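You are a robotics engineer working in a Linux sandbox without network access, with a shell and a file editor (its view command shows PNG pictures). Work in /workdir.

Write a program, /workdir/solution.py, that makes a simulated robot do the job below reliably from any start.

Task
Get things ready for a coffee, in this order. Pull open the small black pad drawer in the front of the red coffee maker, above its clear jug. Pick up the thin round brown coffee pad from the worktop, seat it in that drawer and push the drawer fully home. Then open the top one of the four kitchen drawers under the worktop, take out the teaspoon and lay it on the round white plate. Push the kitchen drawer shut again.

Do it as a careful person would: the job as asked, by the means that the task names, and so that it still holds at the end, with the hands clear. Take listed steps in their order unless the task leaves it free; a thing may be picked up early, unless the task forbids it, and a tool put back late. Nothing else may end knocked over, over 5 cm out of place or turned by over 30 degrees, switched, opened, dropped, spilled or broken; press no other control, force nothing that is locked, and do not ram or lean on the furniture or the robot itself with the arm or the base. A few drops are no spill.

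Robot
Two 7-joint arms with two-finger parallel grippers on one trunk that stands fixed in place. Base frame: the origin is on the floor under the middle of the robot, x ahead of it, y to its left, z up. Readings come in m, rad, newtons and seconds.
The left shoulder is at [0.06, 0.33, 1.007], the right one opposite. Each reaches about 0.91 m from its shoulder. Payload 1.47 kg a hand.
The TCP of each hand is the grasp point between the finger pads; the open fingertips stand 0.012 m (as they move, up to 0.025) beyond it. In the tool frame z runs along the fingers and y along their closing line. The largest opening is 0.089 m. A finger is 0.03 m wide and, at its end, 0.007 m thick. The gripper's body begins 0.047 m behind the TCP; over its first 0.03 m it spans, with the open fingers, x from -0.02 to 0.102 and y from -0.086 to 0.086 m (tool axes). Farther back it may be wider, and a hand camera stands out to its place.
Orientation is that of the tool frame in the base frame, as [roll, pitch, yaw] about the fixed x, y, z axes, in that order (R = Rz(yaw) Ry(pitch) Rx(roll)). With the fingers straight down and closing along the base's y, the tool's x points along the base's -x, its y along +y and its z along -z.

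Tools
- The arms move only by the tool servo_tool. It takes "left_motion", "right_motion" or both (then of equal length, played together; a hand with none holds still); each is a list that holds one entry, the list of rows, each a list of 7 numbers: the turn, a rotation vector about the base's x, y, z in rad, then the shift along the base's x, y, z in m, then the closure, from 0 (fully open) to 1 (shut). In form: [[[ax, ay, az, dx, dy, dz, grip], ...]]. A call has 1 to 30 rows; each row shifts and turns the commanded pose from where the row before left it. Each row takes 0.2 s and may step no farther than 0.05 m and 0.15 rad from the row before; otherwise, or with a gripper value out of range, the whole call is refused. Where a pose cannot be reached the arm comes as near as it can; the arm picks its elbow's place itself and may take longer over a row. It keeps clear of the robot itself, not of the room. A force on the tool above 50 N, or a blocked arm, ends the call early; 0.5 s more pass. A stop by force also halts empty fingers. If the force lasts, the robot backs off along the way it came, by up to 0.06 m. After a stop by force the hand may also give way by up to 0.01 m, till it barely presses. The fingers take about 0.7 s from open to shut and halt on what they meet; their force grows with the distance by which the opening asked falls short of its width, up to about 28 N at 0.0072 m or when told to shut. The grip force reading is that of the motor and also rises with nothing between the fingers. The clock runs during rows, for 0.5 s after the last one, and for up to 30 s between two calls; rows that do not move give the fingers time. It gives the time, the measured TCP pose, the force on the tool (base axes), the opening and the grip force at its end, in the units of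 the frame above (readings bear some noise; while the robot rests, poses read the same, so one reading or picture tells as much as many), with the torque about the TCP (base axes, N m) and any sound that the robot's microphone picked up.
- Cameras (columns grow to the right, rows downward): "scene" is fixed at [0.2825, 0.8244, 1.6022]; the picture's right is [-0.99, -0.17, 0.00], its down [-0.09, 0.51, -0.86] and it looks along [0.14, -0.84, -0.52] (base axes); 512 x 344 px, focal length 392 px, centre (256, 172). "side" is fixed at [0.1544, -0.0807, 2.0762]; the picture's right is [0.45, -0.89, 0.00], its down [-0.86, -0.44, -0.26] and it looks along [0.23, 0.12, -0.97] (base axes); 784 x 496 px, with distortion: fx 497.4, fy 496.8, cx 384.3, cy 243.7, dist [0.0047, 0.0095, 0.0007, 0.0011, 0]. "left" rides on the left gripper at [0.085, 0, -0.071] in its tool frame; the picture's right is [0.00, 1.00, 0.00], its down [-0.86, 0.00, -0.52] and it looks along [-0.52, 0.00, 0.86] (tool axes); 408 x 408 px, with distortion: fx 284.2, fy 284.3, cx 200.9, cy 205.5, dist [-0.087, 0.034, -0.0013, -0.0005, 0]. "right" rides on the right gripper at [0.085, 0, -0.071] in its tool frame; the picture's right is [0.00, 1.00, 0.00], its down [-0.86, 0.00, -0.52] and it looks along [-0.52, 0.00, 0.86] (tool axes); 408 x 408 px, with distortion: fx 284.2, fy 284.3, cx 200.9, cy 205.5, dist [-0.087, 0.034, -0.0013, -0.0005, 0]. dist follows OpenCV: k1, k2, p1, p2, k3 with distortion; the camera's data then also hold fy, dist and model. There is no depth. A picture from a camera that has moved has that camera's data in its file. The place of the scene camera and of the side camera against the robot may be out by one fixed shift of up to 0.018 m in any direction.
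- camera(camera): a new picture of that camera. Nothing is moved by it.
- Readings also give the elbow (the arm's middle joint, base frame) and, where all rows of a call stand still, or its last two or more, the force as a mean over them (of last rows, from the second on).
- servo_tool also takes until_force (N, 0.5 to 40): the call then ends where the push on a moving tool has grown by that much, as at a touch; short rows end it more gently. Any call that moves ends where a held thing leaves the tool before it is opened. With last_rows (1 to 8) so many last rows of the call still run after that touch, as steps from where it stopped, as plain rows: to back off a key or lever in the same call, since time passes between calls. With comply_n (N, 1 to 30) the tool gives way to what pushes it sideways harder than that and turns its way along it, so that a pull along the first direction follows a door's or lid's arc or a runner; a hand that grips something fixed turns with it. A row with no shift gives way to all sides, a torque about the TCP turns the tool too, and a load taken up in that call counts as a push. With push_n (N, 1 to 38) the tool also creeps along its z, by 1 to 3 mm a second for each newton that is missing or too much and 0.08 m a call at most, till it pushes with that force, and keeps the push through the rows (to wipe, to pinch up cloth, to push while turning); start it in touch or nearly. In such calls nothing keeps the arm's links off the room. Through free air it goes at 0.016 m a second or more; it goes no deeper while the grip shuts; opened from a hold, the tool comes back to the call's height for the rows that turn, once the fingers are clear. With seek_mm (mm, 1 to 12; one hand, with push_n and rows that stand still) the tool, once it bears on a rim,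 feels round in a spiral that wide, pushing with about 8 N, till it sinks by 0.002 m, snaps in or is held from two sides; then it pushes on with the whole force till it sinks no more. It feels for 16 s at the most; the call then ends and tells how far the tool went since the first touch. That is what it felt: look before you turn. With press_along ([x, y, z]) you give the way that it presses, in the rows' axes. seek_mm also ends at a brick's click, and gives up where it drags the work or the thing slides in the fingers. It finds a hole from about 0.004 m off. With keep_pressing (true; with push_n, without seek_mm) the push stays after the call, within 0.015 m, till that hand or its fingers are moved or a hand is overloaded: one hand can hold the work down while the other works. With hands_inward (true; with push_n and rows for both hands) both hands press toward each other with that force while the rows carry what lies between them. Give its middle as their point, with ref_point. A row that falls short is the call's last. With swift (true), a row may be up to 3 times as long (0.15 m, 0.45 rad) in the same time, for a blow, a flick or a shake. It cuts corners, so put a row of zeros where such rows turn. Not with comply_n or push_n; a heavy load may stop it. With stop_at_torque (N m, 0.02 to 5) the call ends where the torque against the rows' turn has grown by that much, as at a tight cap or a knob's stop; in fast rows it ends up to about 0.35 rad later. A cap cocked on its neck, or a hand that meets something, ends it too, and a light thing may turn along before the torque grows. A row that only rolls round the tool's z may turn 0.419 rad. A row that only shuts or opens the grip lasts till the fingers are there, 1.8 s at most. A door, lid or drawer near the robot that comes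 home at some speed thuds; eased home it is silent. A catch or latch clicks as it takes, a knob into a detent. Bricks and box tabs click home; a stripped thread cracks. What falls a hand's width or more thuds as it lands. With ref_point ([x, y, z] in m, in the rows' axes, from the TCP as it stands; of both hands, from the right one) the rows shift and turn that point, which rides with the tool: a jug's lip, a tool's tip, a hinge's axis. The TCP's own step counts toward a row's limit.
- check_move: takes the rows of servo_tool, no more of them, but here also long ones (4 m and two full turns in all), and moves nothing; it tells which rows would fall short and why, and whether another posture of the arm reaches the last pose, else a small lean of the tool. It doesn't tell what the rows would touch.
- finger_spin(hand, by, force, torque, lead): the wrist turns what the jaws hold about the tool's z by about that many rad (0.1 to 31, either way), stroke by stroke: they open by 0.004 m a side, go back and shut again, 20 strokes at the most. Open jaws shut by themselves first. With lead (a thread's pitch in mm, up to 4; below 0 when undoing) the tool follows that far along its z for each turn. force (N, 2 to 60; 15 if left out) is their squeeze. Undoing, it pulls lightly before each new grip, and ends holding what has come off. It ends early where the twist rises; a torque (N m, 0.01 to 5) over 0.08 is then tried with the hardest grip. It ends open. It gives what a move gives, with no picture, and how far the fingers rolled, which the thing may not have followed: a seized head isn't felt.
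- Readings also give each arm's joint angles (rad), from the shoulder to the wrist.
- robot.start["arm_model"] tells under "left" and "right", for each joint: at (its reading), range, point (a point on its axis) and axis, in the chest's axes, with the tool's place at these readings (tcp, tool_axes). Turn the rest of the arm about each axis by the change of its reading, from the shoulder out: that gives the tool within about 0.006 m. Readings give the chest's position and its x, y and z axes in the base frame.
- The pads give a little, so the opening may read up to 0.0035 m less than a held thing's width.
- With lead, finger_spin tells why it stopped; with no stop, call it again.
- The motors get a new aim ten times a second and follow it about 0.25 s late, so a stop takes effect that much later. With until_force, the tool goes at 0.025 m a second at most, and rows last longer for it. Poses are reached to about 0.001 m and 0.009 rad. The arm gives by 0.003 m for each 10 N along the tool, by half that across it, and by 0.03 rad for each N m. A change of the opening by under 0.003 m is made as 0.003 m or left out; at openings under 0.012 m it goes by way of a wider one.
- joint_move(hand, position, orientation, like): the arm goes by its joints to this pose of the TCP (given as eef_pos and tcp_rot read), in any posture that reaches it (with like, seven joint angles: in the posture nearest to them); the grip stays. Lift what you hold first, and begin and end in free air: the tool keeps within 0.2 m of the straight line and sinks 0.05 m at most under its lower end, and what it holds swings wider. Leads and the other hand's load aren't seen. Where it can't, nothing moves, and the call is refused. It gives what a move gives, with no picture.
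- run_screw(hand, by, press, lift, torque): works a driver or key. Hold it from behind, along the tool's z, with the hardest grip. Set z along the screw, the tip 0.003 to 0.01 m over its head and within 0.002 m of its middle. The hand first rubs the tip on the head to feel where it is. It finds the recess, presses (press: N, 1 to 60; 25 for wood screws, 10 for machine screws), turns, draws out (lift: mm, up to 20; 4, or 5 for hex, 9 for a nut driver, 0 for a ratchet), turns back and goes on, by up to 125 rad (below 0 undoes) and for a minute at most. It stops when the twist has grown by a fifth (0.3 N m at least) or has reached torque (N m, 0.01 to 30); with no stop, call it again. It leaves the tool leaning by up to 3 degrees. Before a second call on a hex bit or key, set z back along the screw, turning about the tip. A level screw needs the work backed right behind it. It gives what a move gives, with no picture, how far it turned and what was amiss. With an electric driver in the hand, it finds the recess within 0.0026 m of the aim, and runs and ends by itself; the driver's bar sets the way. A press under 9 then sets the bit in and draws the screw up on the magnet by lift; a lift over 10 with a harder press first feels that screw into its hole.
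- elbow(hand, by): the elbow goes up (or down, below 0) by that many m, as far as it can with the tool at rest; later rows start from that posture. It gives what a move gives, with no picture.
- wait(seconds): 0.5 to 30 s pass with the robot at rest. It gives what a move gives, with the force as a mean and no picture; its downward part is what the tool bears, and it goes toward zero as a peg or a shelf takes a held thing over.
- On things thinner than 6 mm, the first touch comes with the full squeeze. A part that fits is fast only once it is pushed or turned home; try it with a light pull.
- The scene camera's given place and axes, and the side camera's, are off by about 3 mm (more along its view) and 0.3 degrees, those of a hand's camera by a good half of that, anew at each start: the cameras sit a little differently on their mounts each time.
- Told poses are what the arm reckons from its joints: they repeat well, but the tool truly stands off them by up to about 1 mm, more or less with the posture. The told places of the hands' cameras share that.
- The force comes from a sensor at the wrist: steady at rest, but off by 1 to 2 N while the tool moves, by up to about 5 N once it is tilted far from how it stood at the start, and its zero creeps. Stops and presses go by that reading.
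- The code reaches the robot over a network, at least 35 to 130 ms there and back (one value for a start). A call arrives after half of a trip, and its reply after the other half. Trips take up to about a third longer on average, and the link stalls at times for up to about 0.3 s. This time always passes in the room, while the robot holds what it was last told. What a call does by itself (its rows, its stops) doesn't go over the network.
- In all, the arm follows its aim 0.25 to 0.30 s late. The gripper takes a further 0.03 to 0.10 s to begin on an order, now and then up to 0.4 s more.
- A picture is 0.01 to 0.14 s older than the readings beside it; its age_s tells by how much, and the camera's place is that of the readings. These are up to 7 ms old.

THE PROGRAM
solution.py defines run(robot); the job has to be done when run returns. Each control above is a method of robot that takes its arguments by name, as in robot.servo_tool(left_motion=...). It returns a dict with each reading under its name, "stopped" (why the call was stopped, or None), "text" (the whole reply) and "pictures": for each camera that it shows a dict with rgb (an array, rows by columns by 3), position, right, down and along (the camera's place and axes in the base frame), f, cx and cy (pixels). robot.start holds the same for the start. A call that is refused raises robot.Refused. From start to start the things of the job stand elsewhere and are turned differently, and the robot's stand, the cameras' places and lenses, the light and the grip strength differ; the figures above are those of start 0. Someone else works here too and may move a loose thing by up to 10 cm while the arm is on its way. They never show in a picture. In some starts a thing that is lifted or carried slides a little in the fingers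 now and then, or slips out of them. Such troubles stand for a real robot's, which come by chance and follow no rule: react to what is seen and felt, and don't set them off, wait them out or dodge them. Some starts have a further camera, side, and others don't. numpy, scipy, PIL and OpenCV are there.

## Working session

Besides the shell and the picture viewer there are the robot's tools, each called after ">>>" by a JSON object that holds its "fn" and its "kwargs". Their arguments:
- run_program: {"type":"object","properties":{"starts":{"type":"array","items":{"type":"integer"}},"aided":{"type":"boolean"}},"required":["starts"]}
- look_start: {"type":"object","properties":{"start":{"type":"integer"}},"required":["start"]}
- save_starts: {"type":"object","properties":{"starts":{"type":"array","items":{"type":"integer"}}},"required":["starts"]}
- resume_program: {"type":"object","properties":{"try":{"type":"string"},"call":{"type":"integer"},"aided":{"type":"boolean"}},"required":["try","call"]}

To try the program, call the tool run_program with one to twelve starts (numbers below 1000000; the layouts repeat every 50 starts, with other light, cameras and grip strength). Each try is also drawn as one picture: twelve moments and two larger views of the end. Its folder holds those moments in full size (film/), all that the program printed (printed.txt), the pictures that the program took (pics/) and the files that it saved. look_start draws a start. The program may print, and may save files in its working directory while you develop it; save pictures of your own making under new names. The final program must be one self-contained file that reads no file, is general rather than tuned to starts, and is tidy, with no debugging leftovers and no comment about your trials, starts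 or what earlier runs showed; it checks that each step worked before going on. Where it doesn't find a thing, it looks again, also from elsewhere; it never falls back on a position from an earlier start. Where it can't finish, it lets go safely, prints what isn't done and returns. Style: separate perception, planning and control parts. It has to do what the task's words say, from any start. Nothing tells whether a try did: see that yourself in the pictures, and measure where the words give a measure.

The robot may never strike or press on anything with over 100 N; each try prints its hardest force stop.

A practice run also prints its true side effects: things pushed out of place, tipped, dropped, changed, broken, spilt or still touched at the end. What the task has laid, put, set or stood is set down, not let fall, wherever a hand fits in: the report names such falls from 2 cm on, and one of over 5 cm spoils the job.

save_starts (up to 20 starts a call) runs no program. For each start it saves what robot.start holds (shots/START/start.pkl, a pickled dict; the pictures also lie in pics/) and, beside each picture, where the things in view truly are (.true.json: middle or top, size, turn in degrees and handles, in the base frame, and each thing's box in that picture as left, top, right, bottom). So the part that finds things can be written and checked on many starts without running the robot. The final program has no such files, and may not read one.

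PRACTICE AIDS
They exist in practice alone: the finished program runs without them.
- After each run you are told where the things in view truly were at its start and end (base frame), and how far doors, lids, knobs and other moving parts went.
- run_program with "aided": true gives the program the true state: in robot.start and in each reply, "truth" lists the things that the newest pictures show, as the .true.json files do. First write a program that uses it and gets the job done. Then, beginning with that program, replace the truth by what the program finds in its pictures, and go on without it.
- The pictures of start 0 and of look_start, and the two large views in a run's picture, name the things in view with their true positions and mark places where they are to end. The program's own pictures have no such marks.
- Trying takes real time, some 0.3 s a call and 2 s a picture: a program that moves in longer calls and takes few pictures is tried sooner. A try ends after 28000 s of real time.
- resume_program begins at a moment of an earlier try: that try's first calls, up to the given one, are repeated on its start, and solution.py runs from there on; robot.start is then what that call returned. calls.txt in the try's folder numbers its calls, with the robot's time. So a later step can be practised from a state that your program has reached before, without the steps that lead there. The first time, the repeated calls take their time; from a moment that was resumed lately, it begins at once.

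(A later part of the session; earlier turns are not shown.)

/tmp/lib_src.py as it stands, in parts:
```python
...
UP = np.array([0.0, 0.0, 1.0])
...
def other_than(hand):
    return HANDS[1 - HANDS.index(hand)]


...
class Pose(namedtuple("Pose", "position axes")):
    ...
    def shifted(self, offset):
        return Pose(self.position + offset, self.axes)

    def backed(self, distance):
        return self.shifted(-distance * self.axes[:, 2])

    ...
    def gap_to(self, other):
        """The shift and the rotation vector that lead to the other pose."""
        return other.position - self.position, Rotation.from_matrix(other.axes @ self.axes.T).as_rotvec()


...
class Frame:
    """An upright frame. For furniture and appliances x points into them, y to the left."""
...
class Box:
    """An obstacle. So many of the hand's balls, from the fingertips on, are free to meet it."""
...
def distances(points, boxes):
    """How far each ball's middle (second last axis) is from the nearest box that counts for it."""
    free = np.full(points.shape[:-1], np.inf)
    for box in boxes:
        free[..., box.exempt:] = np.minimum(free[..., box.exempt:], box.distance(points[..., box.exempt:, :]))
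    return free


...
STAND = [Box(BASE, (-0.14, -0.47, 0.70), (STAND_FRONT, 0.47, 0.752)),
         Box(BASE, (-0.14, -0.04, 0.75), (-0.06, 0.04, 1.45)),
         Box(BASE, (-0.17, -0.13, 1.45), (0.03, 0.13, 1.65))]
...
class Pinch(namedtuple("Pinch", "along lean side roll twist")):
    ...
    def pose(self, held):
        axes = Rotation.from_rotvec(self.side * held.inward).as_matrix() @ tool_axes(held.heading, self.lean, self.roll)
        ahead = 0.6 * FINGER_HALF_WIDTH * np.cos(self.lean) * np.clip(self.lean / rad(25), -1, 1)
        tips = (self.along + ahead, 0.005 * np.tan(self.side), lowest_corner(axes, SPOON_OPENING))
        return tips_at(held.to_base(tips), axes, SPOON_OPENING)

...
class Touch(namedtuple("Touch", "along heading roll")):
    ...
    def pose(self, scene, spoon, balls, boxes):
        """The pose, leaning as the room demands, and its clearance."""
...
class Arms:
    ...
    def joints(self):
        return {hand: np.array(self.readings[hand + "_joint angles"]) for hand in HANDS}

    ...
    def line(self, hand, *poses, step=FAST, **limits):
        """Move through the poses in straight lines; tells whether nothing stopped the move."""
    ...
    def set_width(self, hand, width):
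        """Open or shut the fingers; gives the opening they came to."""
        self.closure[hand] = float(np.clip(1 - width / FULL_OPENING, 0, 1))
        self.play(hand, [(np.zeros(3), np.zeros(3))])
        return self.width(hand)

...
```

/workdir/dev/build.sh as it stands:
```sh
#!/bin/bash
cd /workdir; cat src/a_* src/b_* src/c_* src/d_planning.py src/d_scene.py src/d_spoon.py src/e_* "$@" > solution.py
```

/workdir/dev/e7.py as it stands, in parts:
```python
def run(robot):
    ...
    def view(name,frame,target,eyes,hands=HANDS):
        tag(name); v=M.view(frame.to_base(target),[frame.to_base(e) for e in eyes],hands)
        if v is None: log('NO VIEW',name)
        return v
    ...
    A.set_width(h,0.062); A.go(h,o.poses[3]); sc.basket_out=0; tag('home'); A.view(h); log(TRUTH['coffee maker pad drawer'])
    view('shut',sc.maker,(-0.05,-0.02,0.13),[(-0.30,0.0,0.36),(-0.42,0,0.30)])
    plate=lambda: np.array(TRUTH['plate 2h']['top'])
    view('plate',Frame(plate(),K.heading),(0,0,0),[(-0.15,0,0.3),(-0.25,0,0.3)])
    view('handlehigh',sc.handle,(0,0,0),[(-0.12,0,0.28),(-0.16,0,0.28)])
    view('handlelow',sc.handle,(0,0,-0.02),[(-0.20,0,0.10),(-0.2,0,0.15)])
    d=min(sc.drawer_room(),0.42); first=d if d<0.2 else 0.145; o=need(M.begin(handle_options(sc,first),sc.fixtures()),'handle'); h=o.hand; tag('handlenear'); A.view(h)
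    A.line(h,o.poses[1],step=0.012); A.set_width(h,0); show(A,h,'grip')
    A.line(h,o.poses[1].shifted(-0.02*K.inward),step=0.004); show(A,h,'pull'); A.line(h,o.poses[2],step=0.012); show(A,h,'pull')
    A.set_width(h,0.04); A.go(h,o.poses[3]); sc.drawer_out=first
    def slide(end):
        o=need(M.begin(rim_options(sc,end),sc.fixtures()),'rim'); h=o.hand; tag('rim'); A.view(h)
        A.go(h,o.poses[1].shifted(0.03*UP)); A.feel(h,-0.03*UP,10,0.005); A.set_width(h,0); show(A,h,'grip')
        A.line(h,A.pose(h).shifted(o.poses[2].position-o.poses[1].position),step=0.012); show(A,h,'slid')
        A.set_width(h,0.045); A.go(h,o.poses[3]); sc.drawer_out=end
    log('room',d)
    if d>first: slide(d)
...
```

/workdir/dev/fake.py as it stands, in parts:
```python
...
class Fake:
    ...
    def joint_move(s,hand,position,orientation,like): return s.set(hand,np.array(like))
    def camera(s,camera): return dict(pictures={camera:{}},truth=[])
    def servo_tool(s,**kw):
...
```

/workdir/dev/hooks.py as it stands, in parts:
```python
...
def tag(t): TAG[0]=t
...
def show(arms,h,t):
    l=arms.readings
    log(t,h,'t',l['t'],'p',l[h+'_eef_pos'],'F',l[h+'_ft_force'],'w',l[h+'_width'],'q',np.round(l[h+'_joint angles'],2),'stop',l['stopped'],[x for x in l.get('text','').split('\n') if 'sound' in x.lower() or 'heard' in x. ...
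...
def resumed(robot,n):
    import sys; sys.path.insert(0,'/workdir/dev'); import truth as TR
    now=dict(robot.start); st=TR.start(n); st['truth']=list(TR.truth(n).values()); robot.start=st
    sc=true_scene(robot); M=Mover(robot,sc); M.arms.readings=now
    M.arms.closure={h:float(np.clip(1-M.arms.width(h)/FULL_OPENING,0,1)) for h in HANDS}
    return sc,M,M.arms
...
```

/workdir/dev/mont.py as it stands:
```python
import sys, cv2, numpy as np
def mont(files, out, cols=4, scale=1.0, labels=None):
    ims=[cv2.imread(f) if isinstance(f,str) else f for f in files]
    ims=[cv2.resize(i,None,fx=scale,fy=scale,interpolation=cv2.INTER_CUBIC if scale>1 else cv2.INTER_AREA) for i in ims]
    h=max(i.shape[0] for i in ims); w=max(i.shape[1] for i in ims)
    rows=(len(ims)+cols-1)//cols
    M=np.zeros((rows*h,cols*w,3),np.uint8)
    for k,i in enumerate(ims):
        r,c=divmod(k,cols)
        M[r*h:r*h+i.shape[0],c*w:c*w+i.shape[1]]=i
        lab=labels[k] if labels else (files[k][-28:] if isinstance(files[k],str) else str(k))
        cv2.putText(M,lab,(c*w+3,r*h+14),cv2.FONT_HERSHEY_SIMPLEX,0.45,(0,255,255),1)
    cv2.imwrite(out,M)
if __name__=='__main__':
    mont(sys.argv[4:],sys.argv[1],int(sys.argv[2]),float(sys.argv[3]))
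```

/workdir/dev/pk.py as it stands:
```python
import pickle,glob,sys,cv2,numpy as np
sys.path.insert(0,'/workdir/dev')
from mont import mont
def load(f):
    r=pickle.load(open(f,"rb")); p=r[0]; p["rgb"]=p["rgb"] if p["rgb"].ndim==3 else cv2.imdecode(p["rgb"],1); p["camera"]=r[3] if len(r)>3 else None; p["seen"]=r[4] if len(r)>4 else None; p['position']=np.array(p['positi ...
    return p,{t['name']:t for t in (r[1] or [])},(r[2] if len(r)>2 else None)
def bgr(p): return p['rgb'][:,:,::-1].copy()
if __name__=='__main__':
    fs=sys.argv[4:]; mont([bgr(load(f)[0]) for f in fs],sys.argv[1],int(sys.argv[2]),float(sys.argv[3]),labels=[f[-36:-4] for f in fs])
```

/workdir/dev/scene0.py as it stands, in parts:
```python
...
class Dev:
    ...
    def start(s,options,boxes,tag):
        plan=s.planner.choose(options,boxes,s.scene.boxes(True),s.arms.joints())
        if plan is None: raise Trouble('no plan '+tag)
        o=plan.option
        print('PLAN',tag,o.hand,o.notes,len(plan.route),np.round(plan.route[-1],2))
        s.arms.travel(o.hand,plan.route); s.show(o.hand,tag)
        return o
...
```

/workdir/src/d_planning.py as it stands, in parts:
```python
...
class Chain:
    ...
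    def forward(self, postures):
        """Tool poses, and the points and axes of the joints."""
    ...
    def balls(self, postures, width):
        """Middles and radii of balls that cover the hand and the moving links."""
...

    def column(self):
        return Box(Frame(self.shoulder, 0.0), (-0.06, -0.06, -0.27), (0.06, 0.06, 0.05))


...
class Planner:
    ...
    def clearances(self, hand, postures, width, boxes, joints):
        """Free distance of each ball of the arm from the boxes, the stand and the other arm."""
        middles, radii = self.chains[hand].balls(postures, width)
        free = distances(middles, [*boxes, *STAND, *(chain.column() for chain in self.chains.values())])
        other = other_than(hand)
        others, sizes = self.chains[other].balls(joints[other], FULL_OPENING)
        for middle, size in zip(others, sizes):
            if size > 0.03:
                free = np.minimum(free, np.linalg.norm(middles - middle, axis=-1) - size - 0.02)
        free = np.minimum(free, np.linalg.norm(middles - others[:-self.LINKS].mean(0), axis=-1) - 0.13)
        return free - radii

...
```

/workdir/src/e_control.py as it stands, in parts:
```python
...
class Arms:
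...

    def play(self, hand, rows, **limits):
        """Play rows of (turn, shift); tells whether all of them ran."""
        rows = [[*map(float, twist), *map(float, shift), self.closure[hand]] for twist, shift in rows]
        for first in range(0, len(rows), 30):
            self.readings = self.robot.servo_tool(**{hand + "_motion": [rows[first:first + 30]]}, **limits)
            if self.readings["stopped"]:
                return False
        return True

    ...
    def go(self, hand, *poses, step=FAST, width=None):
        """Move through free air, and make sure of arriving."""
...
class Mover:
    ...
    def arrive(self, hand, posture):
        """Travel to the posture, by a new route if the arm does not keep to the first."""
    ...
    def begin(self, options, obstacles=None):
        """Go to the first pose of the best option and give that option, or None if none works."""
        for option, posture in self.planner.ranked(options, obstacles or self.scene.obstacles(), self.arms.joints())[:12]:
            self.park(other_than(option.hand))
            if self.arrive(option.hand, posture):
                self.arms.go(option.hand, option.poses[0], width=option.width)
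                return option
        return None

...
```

```bash
cd /workdir; cat dev/lg.sh; tail -8 runs/012_start22/log.txt | cut -c1-330; tail -6 runs/012_start22/calls.txt | cut -c1-300; for s in 0 2 6 7 9; do grep -A3 "PLAN handle" runs/012_start$s/log.txt | head -4 | cut -c1-200; done; python3 dev/pk.py view/m1.png 3 1 runs/012_start22/*handle*.pkl
```

```text
#!/bin/bash
sed -e "s/'name': //g; s/'size': \[[^]]*\], //g; s/'box': \[[^]]*\]//g; s/ q \[[^]]*\]//; s/'shut_open[^]]*\]//; s/'moves': 'slides', //; s/stop None \[\]//; s/stop stopped in row [0-9]* ([a-z]* hand): the force on the tool changed by as much as was asked.*/FELT/" "$@" | cut -c1-${W:-200}
push right t 90.4 p [0.5719, -0.1, 1.1011] F [-3.9, -1.1, 1.3] w 0.04 q [ 0.3  -0.2   0.16  2.23 -1.26  0.39  1.5 ] stop None []
push right t 93.0 p [0.6312, -0.0998, 1.1006] F [-3.2, -1.7, 1.8] w 0.04 q [ 0.26 -0.02  0.14  2.06 -1.3   0.36  1.49] stop None []
home right t 94.7 p [0.6382, -0.1001, 1.1006] F [1.0, 1.3, 1.5] w 0.04 q [ 0.26 -0.    0.14  2.03 -1.3   0.36  1.49] stop stopped in row 6 (right hand): the force on the tool changed by as much as was asked; the commanded pose now lies on the row's line, as far along as the tool got ['heard: thud']
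{'name': 'coffee maker pad drawer', 'centre': [0.713, -0.1, 1.09], 'handles': [[0.652, -0.1, 1.095]], 'moves': 'slides', 'axis': [-1.0, 0.0, 0.0], 'now': 0.0, 'shut_open': [0.0, 0.115]}
PLAN handle right {} 0.35 cpu 13
grip right t 120.2 p [0.4254, 0.0943, 0.7972] F [0.4, -0.5, 0.9] w 0.0112 q [ 1.15  0.72  0.1   1.84 -1.36  1.31 -2.33] stop None []
pull right t 122.0 p [0.4048, 0.0943, 0.7973] F [1.5, -0.3, 0.6] w 0.0112 q [ 1.17  0.7   0.12  1.86 -1.33  1.34 -2.31] stop None []
pull right t 124.9 p [0.2777, 0.0944, 0.7972] F [-0.9, -0.8, 0.8] w 0.0112 q [ 1.32  0.67  0.25  1.93 -1.17  1.5  -2.21] stop None []
90 118.9 s servo_tool
91 120.2 s servo_tool
92 122.0 s servo_tool
93 124.9 s servo_tool
94 126.3 s servo_tool
95 128.8 s servo_tool
PLAN handle right {} 0.0 cpu 11
grip right t 137.2 p [0.4745, 0.1428, 0.7965] F [1.0, 0.9, -3.7] w 0.011 q [ 1.24  0.76 -0.1   1.86 -1.77  1.09 -2.08] stop None []
pull right t 139.8 p [0.4537, 0.1428, 0.7967] F [0.8, 1.7, -4.7] w 0.011 q [ 1.27  0.74 -0.09  1.9  -1.74  1.12 -2.07] stop None []
pull right t 142.7 p [0.3292, 0.1429, 0.7966] F [-0.3, 2.6, -11.1] w 0.011 q [ 1.43  0.68  0.04  2.02 -1.57  1.31 -2.03] stop None []
PLAN handle right {} 0.0 cpu 12
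grip right t 133.5 p [0.4743, 0.143, 0.7968] F [-0.6, 0.6, 2.2] w 0.0111 q [ 1.21  0.76 -0.07  1.87 -1.79  1.1  -2.07] stop None []
pull right t 135.4 p [0.4694, 0.1419, 0.7974] F [25.0, 12.7, -0.9] w 0.0111 q [ 1.22  0.76 -0.06  1.87 -1.77  1.13 -2.08] stop None []
pull right t 138.4 p [0.3152, 0.1413, 0.7981] F [1.1, -3.3, 5.0] w 0.0111 q [ 1.41  0.67  0.09  2.03 -1.55  1.34 -2.03] stop None []
PLAN handle right {} 0.0 cpu 10
grip right t 132.2 p [0.5239, 0.1432, 0.7972] F [0.8, 1.0, 1.3] w 0.0112 q [ 0.97  0.81  0.11  1.78 -1.92  1.13 -2.14] stop None []
pull right t 133.8 p [0.5083, 0.1434, 0.7971] F [6.2, 3.2, 1.1] w 0.0112 q [ 0.99  0.79  0.12  1.81 -1.9   1.17 -2.12] stop None []
pull right t 136.7 p [0.3749, 0.1433, 0.7976] F [1.2, -0.1, 1.1] w 0.0112 q [ 1.16  0.71  0.22  1.99 -1.73  1.36 -2.05] stop None []
PLAN handle right {} 0.0 cpu 10
grip right t 135.7 p [0.5244, 0.1923, 0.797] F [0.0, -0.6, -0.3] w 0.0112 q [ 1.24  0.92 -0.18  1.57 -1.68  0.98 -2.22] stop None []
pull right t 137.5 p [0.5059, 0.1924, 0.7968] F [2.3, -1.9, -0.4] w 0.0112 q [ 1.26  0.9  -0.18  1.61 -1.67  1.01 -2.2 ] stop None []
pull right t 140.2 p [0.3774, 0.1923, 0.797] F [0.6, -4.4, -0.2] w 0.0112 q [ 1.44  0.8  -0.08  1.79 -1.56  1.21 -2.14] stop None []
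PLAN handle right {} 0.0 cpu 11
grip right t 123.5 p [0.5243, 0.093, 0.7967] F [1.1, -0.9, 1.5] w 0.0112 q [ 0.98  0.72  0.03  1.95 -1.97  1.11 -2.03] stop None []
pull right t 125.3 p [0.5063, 0.093, 0.7968] F [4.0, 0.6, 0.8] w 0.0112 q [ 1.    0.7   0.05  1.98 -1.95  1.13 -2.02] stop None []
pull right t 128.1 p [0.3754, 0.0928, 0.7967] F [0.5, -2.7, 1.2] w 0.0112 q [ 1.17  0.6   0.17  2.17 -1.74  1.32 -1.96] stop None []
```

```bash
cd /workdir; ls runs/012_start22/film; ls runs/012_start22/pics | tail -3
```

```text
00_0s.png
01_10s.png
02_21s.png
03_33s.png
04_46s.png
05_62s.png
06_69s.png
07_80s.png
08_93s.png
09_104s.png
10_119s.png
11_129s.png
102_right.png
106_right.json
106_right.png
```

View /workdir/runs/012_start22/film/11_129s.png

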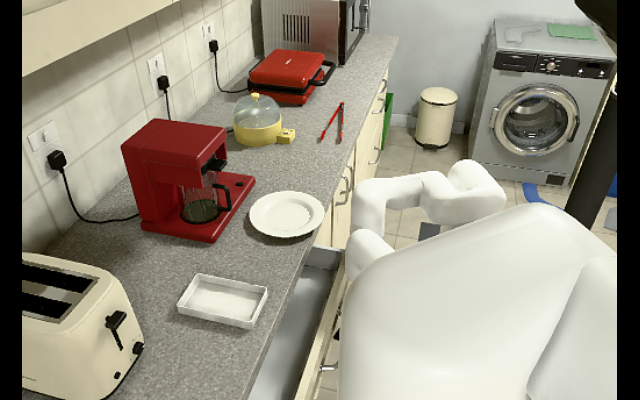

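View /workdir/view/m1.png

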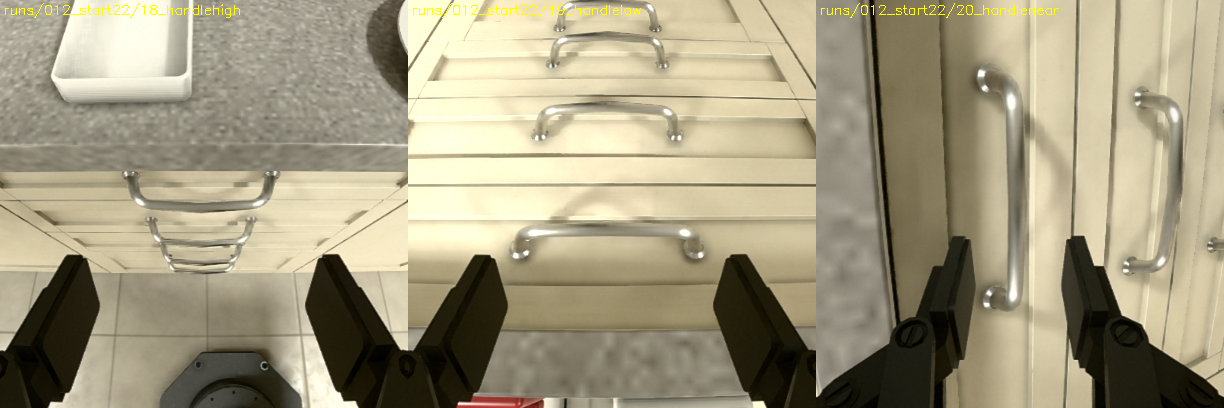

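```bash
cd /workdir; cat > dev/e9.py <<'EOF'
def run(robot):
    sc,M,A=resumed(robot,22); h='right'
    print(robot.start['text'][:1500])
    p=A.pose(h); print(np.round(p.axes,2))
    A.set_width(h,0.04); print(A.readings['text'][:700])
    for c in ('scene','left','right'): tag(c); A.view(c)
    for k in range(4):
        A.line(h,A.pose(h).backed(0.015)); l=A.readings
        print(l['t'],l[h+'_eef_pos'],l[h+'_ft_force'],l[h+'_joint angles'],l['stopped'])
        if l['stopped']: break
    for c in ('scene','left','right'): tag(c); A.view(c)
EOF
dev/build.sh dev/hooks.py dev/e9.py
```

```text
(no output)
```

>>> {"fn": "resume_program", "kwargs": {"try": "012_start22", "call": 93, "aided": true}}

```text
start 22: the program ran to its end; ended at 130 s after 11 calls; force stops 0; side effects: none; picture: runs/013_start22/film.png
truly, at the start (base frame, m): coffee maker pad drawer middle [0.714, -0.1, 1.09], slid to -0.0 (shut 0.0, open 0.115); coffee pad middle [0.53, 0.027, 0.915], turned 170.0 degrees; coffee basket top [0.725, -0.1, 1.083], turned -90.0 degrees; top cooker side unit drawer middle [0.675, 0.093, 0.778], slid to 0.0 (shut 0.0, open 0.475); plate 2h top [0.512, -0.17, 0.915], turned -179.0 degrees; plate middle [0.512, -0.17, 0.921], turned -179.0 degrees; coffee pad dish middle [0.55, 0.15, 0.922], turned -90.0 degrees
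truly, at the end (base frame, m): coffee maker pad drawer middle [0.713, -0.1, 1.09], slid to 0.0 (shut 0.0, open 0.115); coffee pad middle [0.727, -0.096, 1.089], turned -165.0 degrees; top cooker side unit drawer middle [0.528, 0.093, 0.778], slid to 0.1469 (shut 0.0, open 0.475); plate 2h top [0.512, -0.17, 0.915], turned -179.0 degrees; coffee pad dish middle [0.55, 0.15, 0.922], turned -90.0 degrees; plate middle [0.512, -0.17, 0.921], turned -179.0 degrees; second cooker side unit drawer middle [0.675, 0.093, 0.635], slid to 0.0 (shut 0.0, open 0.475)
truly, parts that move: coffee maker pad drawer slides from 0 (shut) to 115 (open) mm: -0 at the start, -0 to 114 on the way, 0 at the end; top cooker side unit drawer slides from 0 (shut) to 475 (open) mm: 0 at the start, 0 to 147.8 on the way, 146.9 at the end; coffee maker switch turns from -10 (shut) to 10 (open) degrees: -10 at the start, -10 to -10 on the way, -10 at the end; coffee maker socket switch turns from -10 (shut) to 10 (open) degrees: 10 at the start, 10 to 10 on the way, 10 at the end; toaster browning dial turns from 0 (shut) to 250 (open) degrees: 100 at the start, 100 to 100 on the way, 100 at the end; toaster cancel button slides from 0 (shut) to 2 (open) mm: -0 at the start, -0 to -0 on the way, -0 at the end; toaster lever slides from 0 (shut) to 76 (open) mm: -0 at the start, -0 to -0 on the way, -0 at the end; second cooker side unit drawer slides from 0 (shut) to 475 (open) mm: 0 at the start, 0 to 0 on the way, 0 at the end
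t: 0.0
left_eef_pos: [0.2947, 0.126, 1.2731]
left_tcp_rot: [-3.141, 0.0, -3.141]
left_ft_force: [0.0, 0.0, 0.0]
left_wrist_torque: [0.0, 0.0, 0.0]
left_width: 0.089
left_finger_force: 0.1
left_joint angles: [0.766, -0.314, -0.033, 1.438, -0.012, 2.018, -2.412]
left_elbow: [0.0322, 0.3598, 1.302]
right_eef_pos: [0.3433, -0.1898, 1.2733]
right_tcp_rot: [-3.14, 0.0, 3.14]
right_ft_force: [0.0, 0.0, 0.0]
right_wrist_torque: [0.0, 0.0, 0.0]
right_width: 0.089
right_finger_force: 0.1
right_joint angles: [1.251, -0.365, -0.508, 1.414, -0.197, 2.044, -2.457]
right_elbow: [0.0649, -0.3961, 1.2971]
chest position: [0.0, 0.0, 1.007]
chest axes: [[1.0, 0.0, 0.0], [0.0, 1.0, 0.0], [0.0, 0.0, 1.0]]
[[-0.31 -0.43  0.85]
 [-0.94  0.   -0.34]
 [ 0.14 -0.9  -0.4 ]]
t: 126.3
left_eef_pos: [0.1626, 0.6118, 1.2672]
left_tcp_rot: [3.142, -0.002, -1.92]
left_ft_force: [-0.3, 0.1, 0.2]
left_mean force: [-0.24, 0.25, 0.07]
left_wrist_torque: [-0.02, -0.06, 0.01]
left_width: 0.089
left_finger_force: 0.0
left_joint angles: [0.307, -0.695, -0.682, 1.445, -0.52, 2.201, -2.496]
left_elbow: [-0.0791, 0.409, 1.2579]
right_eef_pos: [0.279, 0.0946, 0.798]
right_tcp_rot: [-1.99, -0.152, -1.888]
right_ft_force: [0.6, 0.1, 0.9]
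right_mean force: [0.13, -0.12, -0.87]
right_wrist_torque: [-0.01, 0.12, -0.04]
right_width: 0.04
right_finger_force: 0.0
right_joint angles: [1.314, 0.668, 0.246, 1.93, -1.171, 1.497, -2.218]
right_elbow: [0.104, -0.1129, 1.2058]
right joints all
127.3 [0.2656, 0.0992, 0.804] [0.8, 0.4, 0.5] [1.333, 0.667, 0.26, 1.913, -1.148, 1.525, -2.224] None
128.0 [0.2654, 0.0994, 0.804] [0.7, 0.3, 0.5] [1.333, 0.667, 0.26, 1.913, -1.15, 1.525, -2.224] None
128.8 [0.2654, 0.0994, 0.8039] [0.6, 0.4, 0.5] [1.333, 0.667, 0.26, 1.913, -1.15, 1.525, -2.224] None
129.5 [0.2654, 0.0994, 0.804] [0.7, 0.5, 0.6] [1.333, 0.667, 0.26, 1.913, -1.15, 1.525, -2.224] None
```

```bash
cd /workdir; cat > dev/e9.py <<'EOF'
def run(robot):
    sc,M,A=resumed(robot,22); h='right'
    p=A.pose(h)
    def chk(*ps):
        rows=[];here=A.pose(h)
        for q in ps:
            s,t=here.gap_to(q); rows.append([*map(float,t),*map(float,s),0.5]); here=q
        r=robot.check_move(right_motion=[rows]); print({k:v for k,v in r.items() if k not in('truth',)})
    chk(p.backed(0.01)); chk(p.backed(0.01),p.backed(0.02),p.backed(0.06)); chk(p.shifted(0.05*UP))
    q=np.array([1.333, 0.667, 0.26, 1.913, -1.15, 1.525, -2.224])
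    ch=M.planner.chains[h]; m,r=ch.balls(q,0.04)
    for name,b in (('stand',STAND),('colL',[M.planner.chains['left'].column()]),('colR',[ch.column()])):
        f=distances(m,b)-r; print(name,np.round(f[-11:],3))
    print(np.round(m[-11:],3)); print(np.round(M.planner.chains['left'].forward(A.joints()['left'])[1],3))
EOF
dev/build.sh dev/hooks.py dev/e9.py
```

```text
(no output)
```

>>> {"fn": "resume_program", "kwargs": {"try": "012_start22", "call": 94}}

```text
start 22: the program ran to its end; ended at 126 s after 3 calls; force stops 0; side effects: none; picture: runs/014_start22/film.png
truly, at the start (base frame, m): coffee maker pad drawer middle [0.714, -0.1, 1.09], slid to -0.0 (shut 0.0, open 0.115); coffee pad middle [0.53, 0.027, 0.915], turned 170.0 degrees; coffee basket top [0.725, -0.1, 1.083], turned -90.0 degrees; top cooker side unit drawer middle [0.675, 0.093, 0.778], slid to 0.0 (shut 0.0, open 0.475); plate 2h top [0.512, -0.17, 0.915], turned -179.0 degrees; plate middle [0.512, -0.17, 0.921], turned -179.0 degrees; coffee pad dish middle [0.55, 0.15, 0.922], turned -90.0 degrees
truly, at the end (base frame, m): coffee maker pad drawer middle [0.713, -0.1, 1.09], slid to 0.0 (shut 0.0, open 0.115); top cooker side unit drawer middle [0.528, 0.093, 0.778], slid to 0.1469 (shut 0.0, open 0.475); plate 2h top [0.512, -0.17, 0.915], turned -179.0 degrees; coffee pad dish middle [0.55, 0.15, 0.922], turned -90.0 degrees; plate middle [0.512, -0.17, 0.921], turned -179.0 degrees; second cooker side unit drawer middle [0.675, 0.093, 0.635], slid to 0.0 (shut 0.0, open 0.475)
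truly, parts that move: coffee maker pad drawer slides from 0 (shut) to 115 (open) mm: -0 at the start, -0 to -0 on the way, 0 at the end; top cooker side unit drawer slides from 0 (shut) to 475 (open) mm: 0 at the start, 0 to 147.8 on the way, 146.9 at the end; second cooker side unit drawer slides from 0 (shut) to 475 (open) mm: 0 at the start, 0 to 0 on the way, 0 at the end
{'stopped': None, 'text': 'every row is in reach', 'every row is in reach': '', 'pictures': {}}
{'stopped': None, 'text': 'right hand would fall short: row 3 (row 3: the arm would meet the other arm; short by 0.02 m and 0.0 rad; no clear posture reaches the last pose from here; it does with the tool turned by [0.14, 0.175, 0.14] rad about the base axes)', 'right hand would fall short': 'row 3 (row 3: the arm would meet the other arm; short by 0.02 m and 0.0 rad; no clear posture reaches the last pose from here; it does with the tool turned by [0.14, 0.175, 0.14] rad about the base axes)', 'pictures': {}}
{'stopped': None, 'text': 'right hand would fall short: row 1 (row 1: the arm would meet the other arm; short by 0.004 m and 0.0 rad; no clear posture reaches the last pose from here; it does with the tool turned by [0.087, 0.244, -0.035] rad about the base axes)', 'right hand would fall short': 'row 1 (row 1: the arm would meet the other arm; short by 0.004 m and 0.0 rad; no clear posture reaches the last pose from here; it does with the tool turned by [0.087, 0.244, -0.035] rad about the base axes)', 'pictures': {}}
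stand [0.078 0.064 0.086 0.092 0.099 0.078 0.066 0.064 0.062 0.074 0.116]
colL [0.074 0.097 0.063 0.047 0.028 0.044 0.117 0.177 0.241 0.31  0.371]
colR [0.386 0.413 0.393 0.397 0.402 0.326 0.273 0.206 0.148 0.117 0.044]
[[ 0.126  0.156  0.87 ]
 [ 0.102  0.158  0.831]
 [ 0.105  0.165  0.88 ]
 [ 0.079  0.175  0.892]
 [ 0.05   0.187  0.906]
 [ 0.068  0.141  0.964]
 [ 0.076  0.078  1.025]
 [ 0.084  0.015  1.085]
 [ 0.091 -0.049  1.145]
 [ 0.099 -0.112  1.206]
 [ 0.087 -0.177  1.146]]
[[ 0.06   0.33   1.007]
 [ 0.06   0.33   1.007]
 [-0.119  0.387  1.232]
 [-0.079  0.409  1.258]
 [ 0.098  0.571  1.514]
 [ 0.098  0.571  1.514]
 [ 0.162  0.612  1.417]]
```

```bash
cd /workdir; python3 - <<'EOF'
s=open('src/d_planning.py').read()
s=s.replace('''    def column(self):
        return Box(Frame(self.shoulder, 0.0), (-0.06, -0.06, -0.27), (0.06, 0.06, 0.05))
''','''    def column(self, radius):
        return Box(Frame(self.shoulder, 0.0), (-radius, -radius, -0.27), (radius, radius, radius - 0.01))
''')
s=s.replace('''        free = distances(middles, [*boxes, *STAND, *(chain.column() for chain in self.chains.values())])
        other = other_than(hand)
''','''        other = other_than(hand)
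        free = distances(middles, [*boxes, *STAND, self.chains[hand].column(0.06), self.chains[other].column(0.095)])
''')
open('src/d_planning.py','w').write(s)
s=open('src/e_control.py').read()
s=s.replace('''    def play(self, hand, rows, **limits):
        """Play rows of (turn, shift); tells whether all of them ran."""
        rows = [[*map(float, twist), *map(float, shift), self.closure[hand]] for twist, shift in rows]
''','''    def encoded(self, hand, rows):
        return [[*map(float, twist), *map(float, shift), self.closure[hand]] for twist, shift in rows]

    def reaches(self, hand, poses):
        """Whether the robot's own check finds the poses in reach, one after the other."""
        poses = [self.pose(hand), *poses[:-1][::1 + len(poses) // 30], poses[-1]]
        rows = [here.gap_to(there)[::-1] for here, there in zip(poses, poses[1:])]
        return "fall short" not in self.robot.check_move(**{hand + "_motion": [self.encoded(hand, rows)]})["text"]

    def play(self, hand, rows, **limits):
        """Play rows of (turn, shift); tells whether all of them ran."""
        rows = self.encoded(hand, rows)
''')
s=s.replace('''            if self.arrive(option.hand, posture):
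                self.arms.go(option.hand, option.poses[0], width=option.width)
''','''            if self.arrive(option.hand, posture) and self.arms.reaches(option.hand, option.poses):
                self.arms.go(option.hand, option.poses[0], width=option.width)
''')
open('src/e_control.py','w').write(s)
s=open('dev/fake.py').read()
s=s.replace("    def camera(s,","    def check_move(s,**kw): return dict(text='ok')\n    def camera(s,")
open('dev/fake.py','w').write(s)
s=open('dev/e7.py').read()
s=s.replace("A.line(h,o.poses[1].shifted(-0.02*K.inward),step=0.004); show(A,h,'pull'); A.line(h,o.poses[2],step=0.012); show(A,h,'pull')","A.line(h,o.poses[2],step=0.007); show(A,h,'pull')")
open('dev/e7.py','w').write(s)
EOF
dev/build.sh dev/hooks.py dev/e7.py
python3 dev/pk.py view/m1.png 6 0.8 $(for s in 0 2 6 9; do ls runs/012_start$s/*_{drawer,spoonlook,spoontop,spoonnear,laid}.pkl | sort; done)
```

```text
(no output)
```

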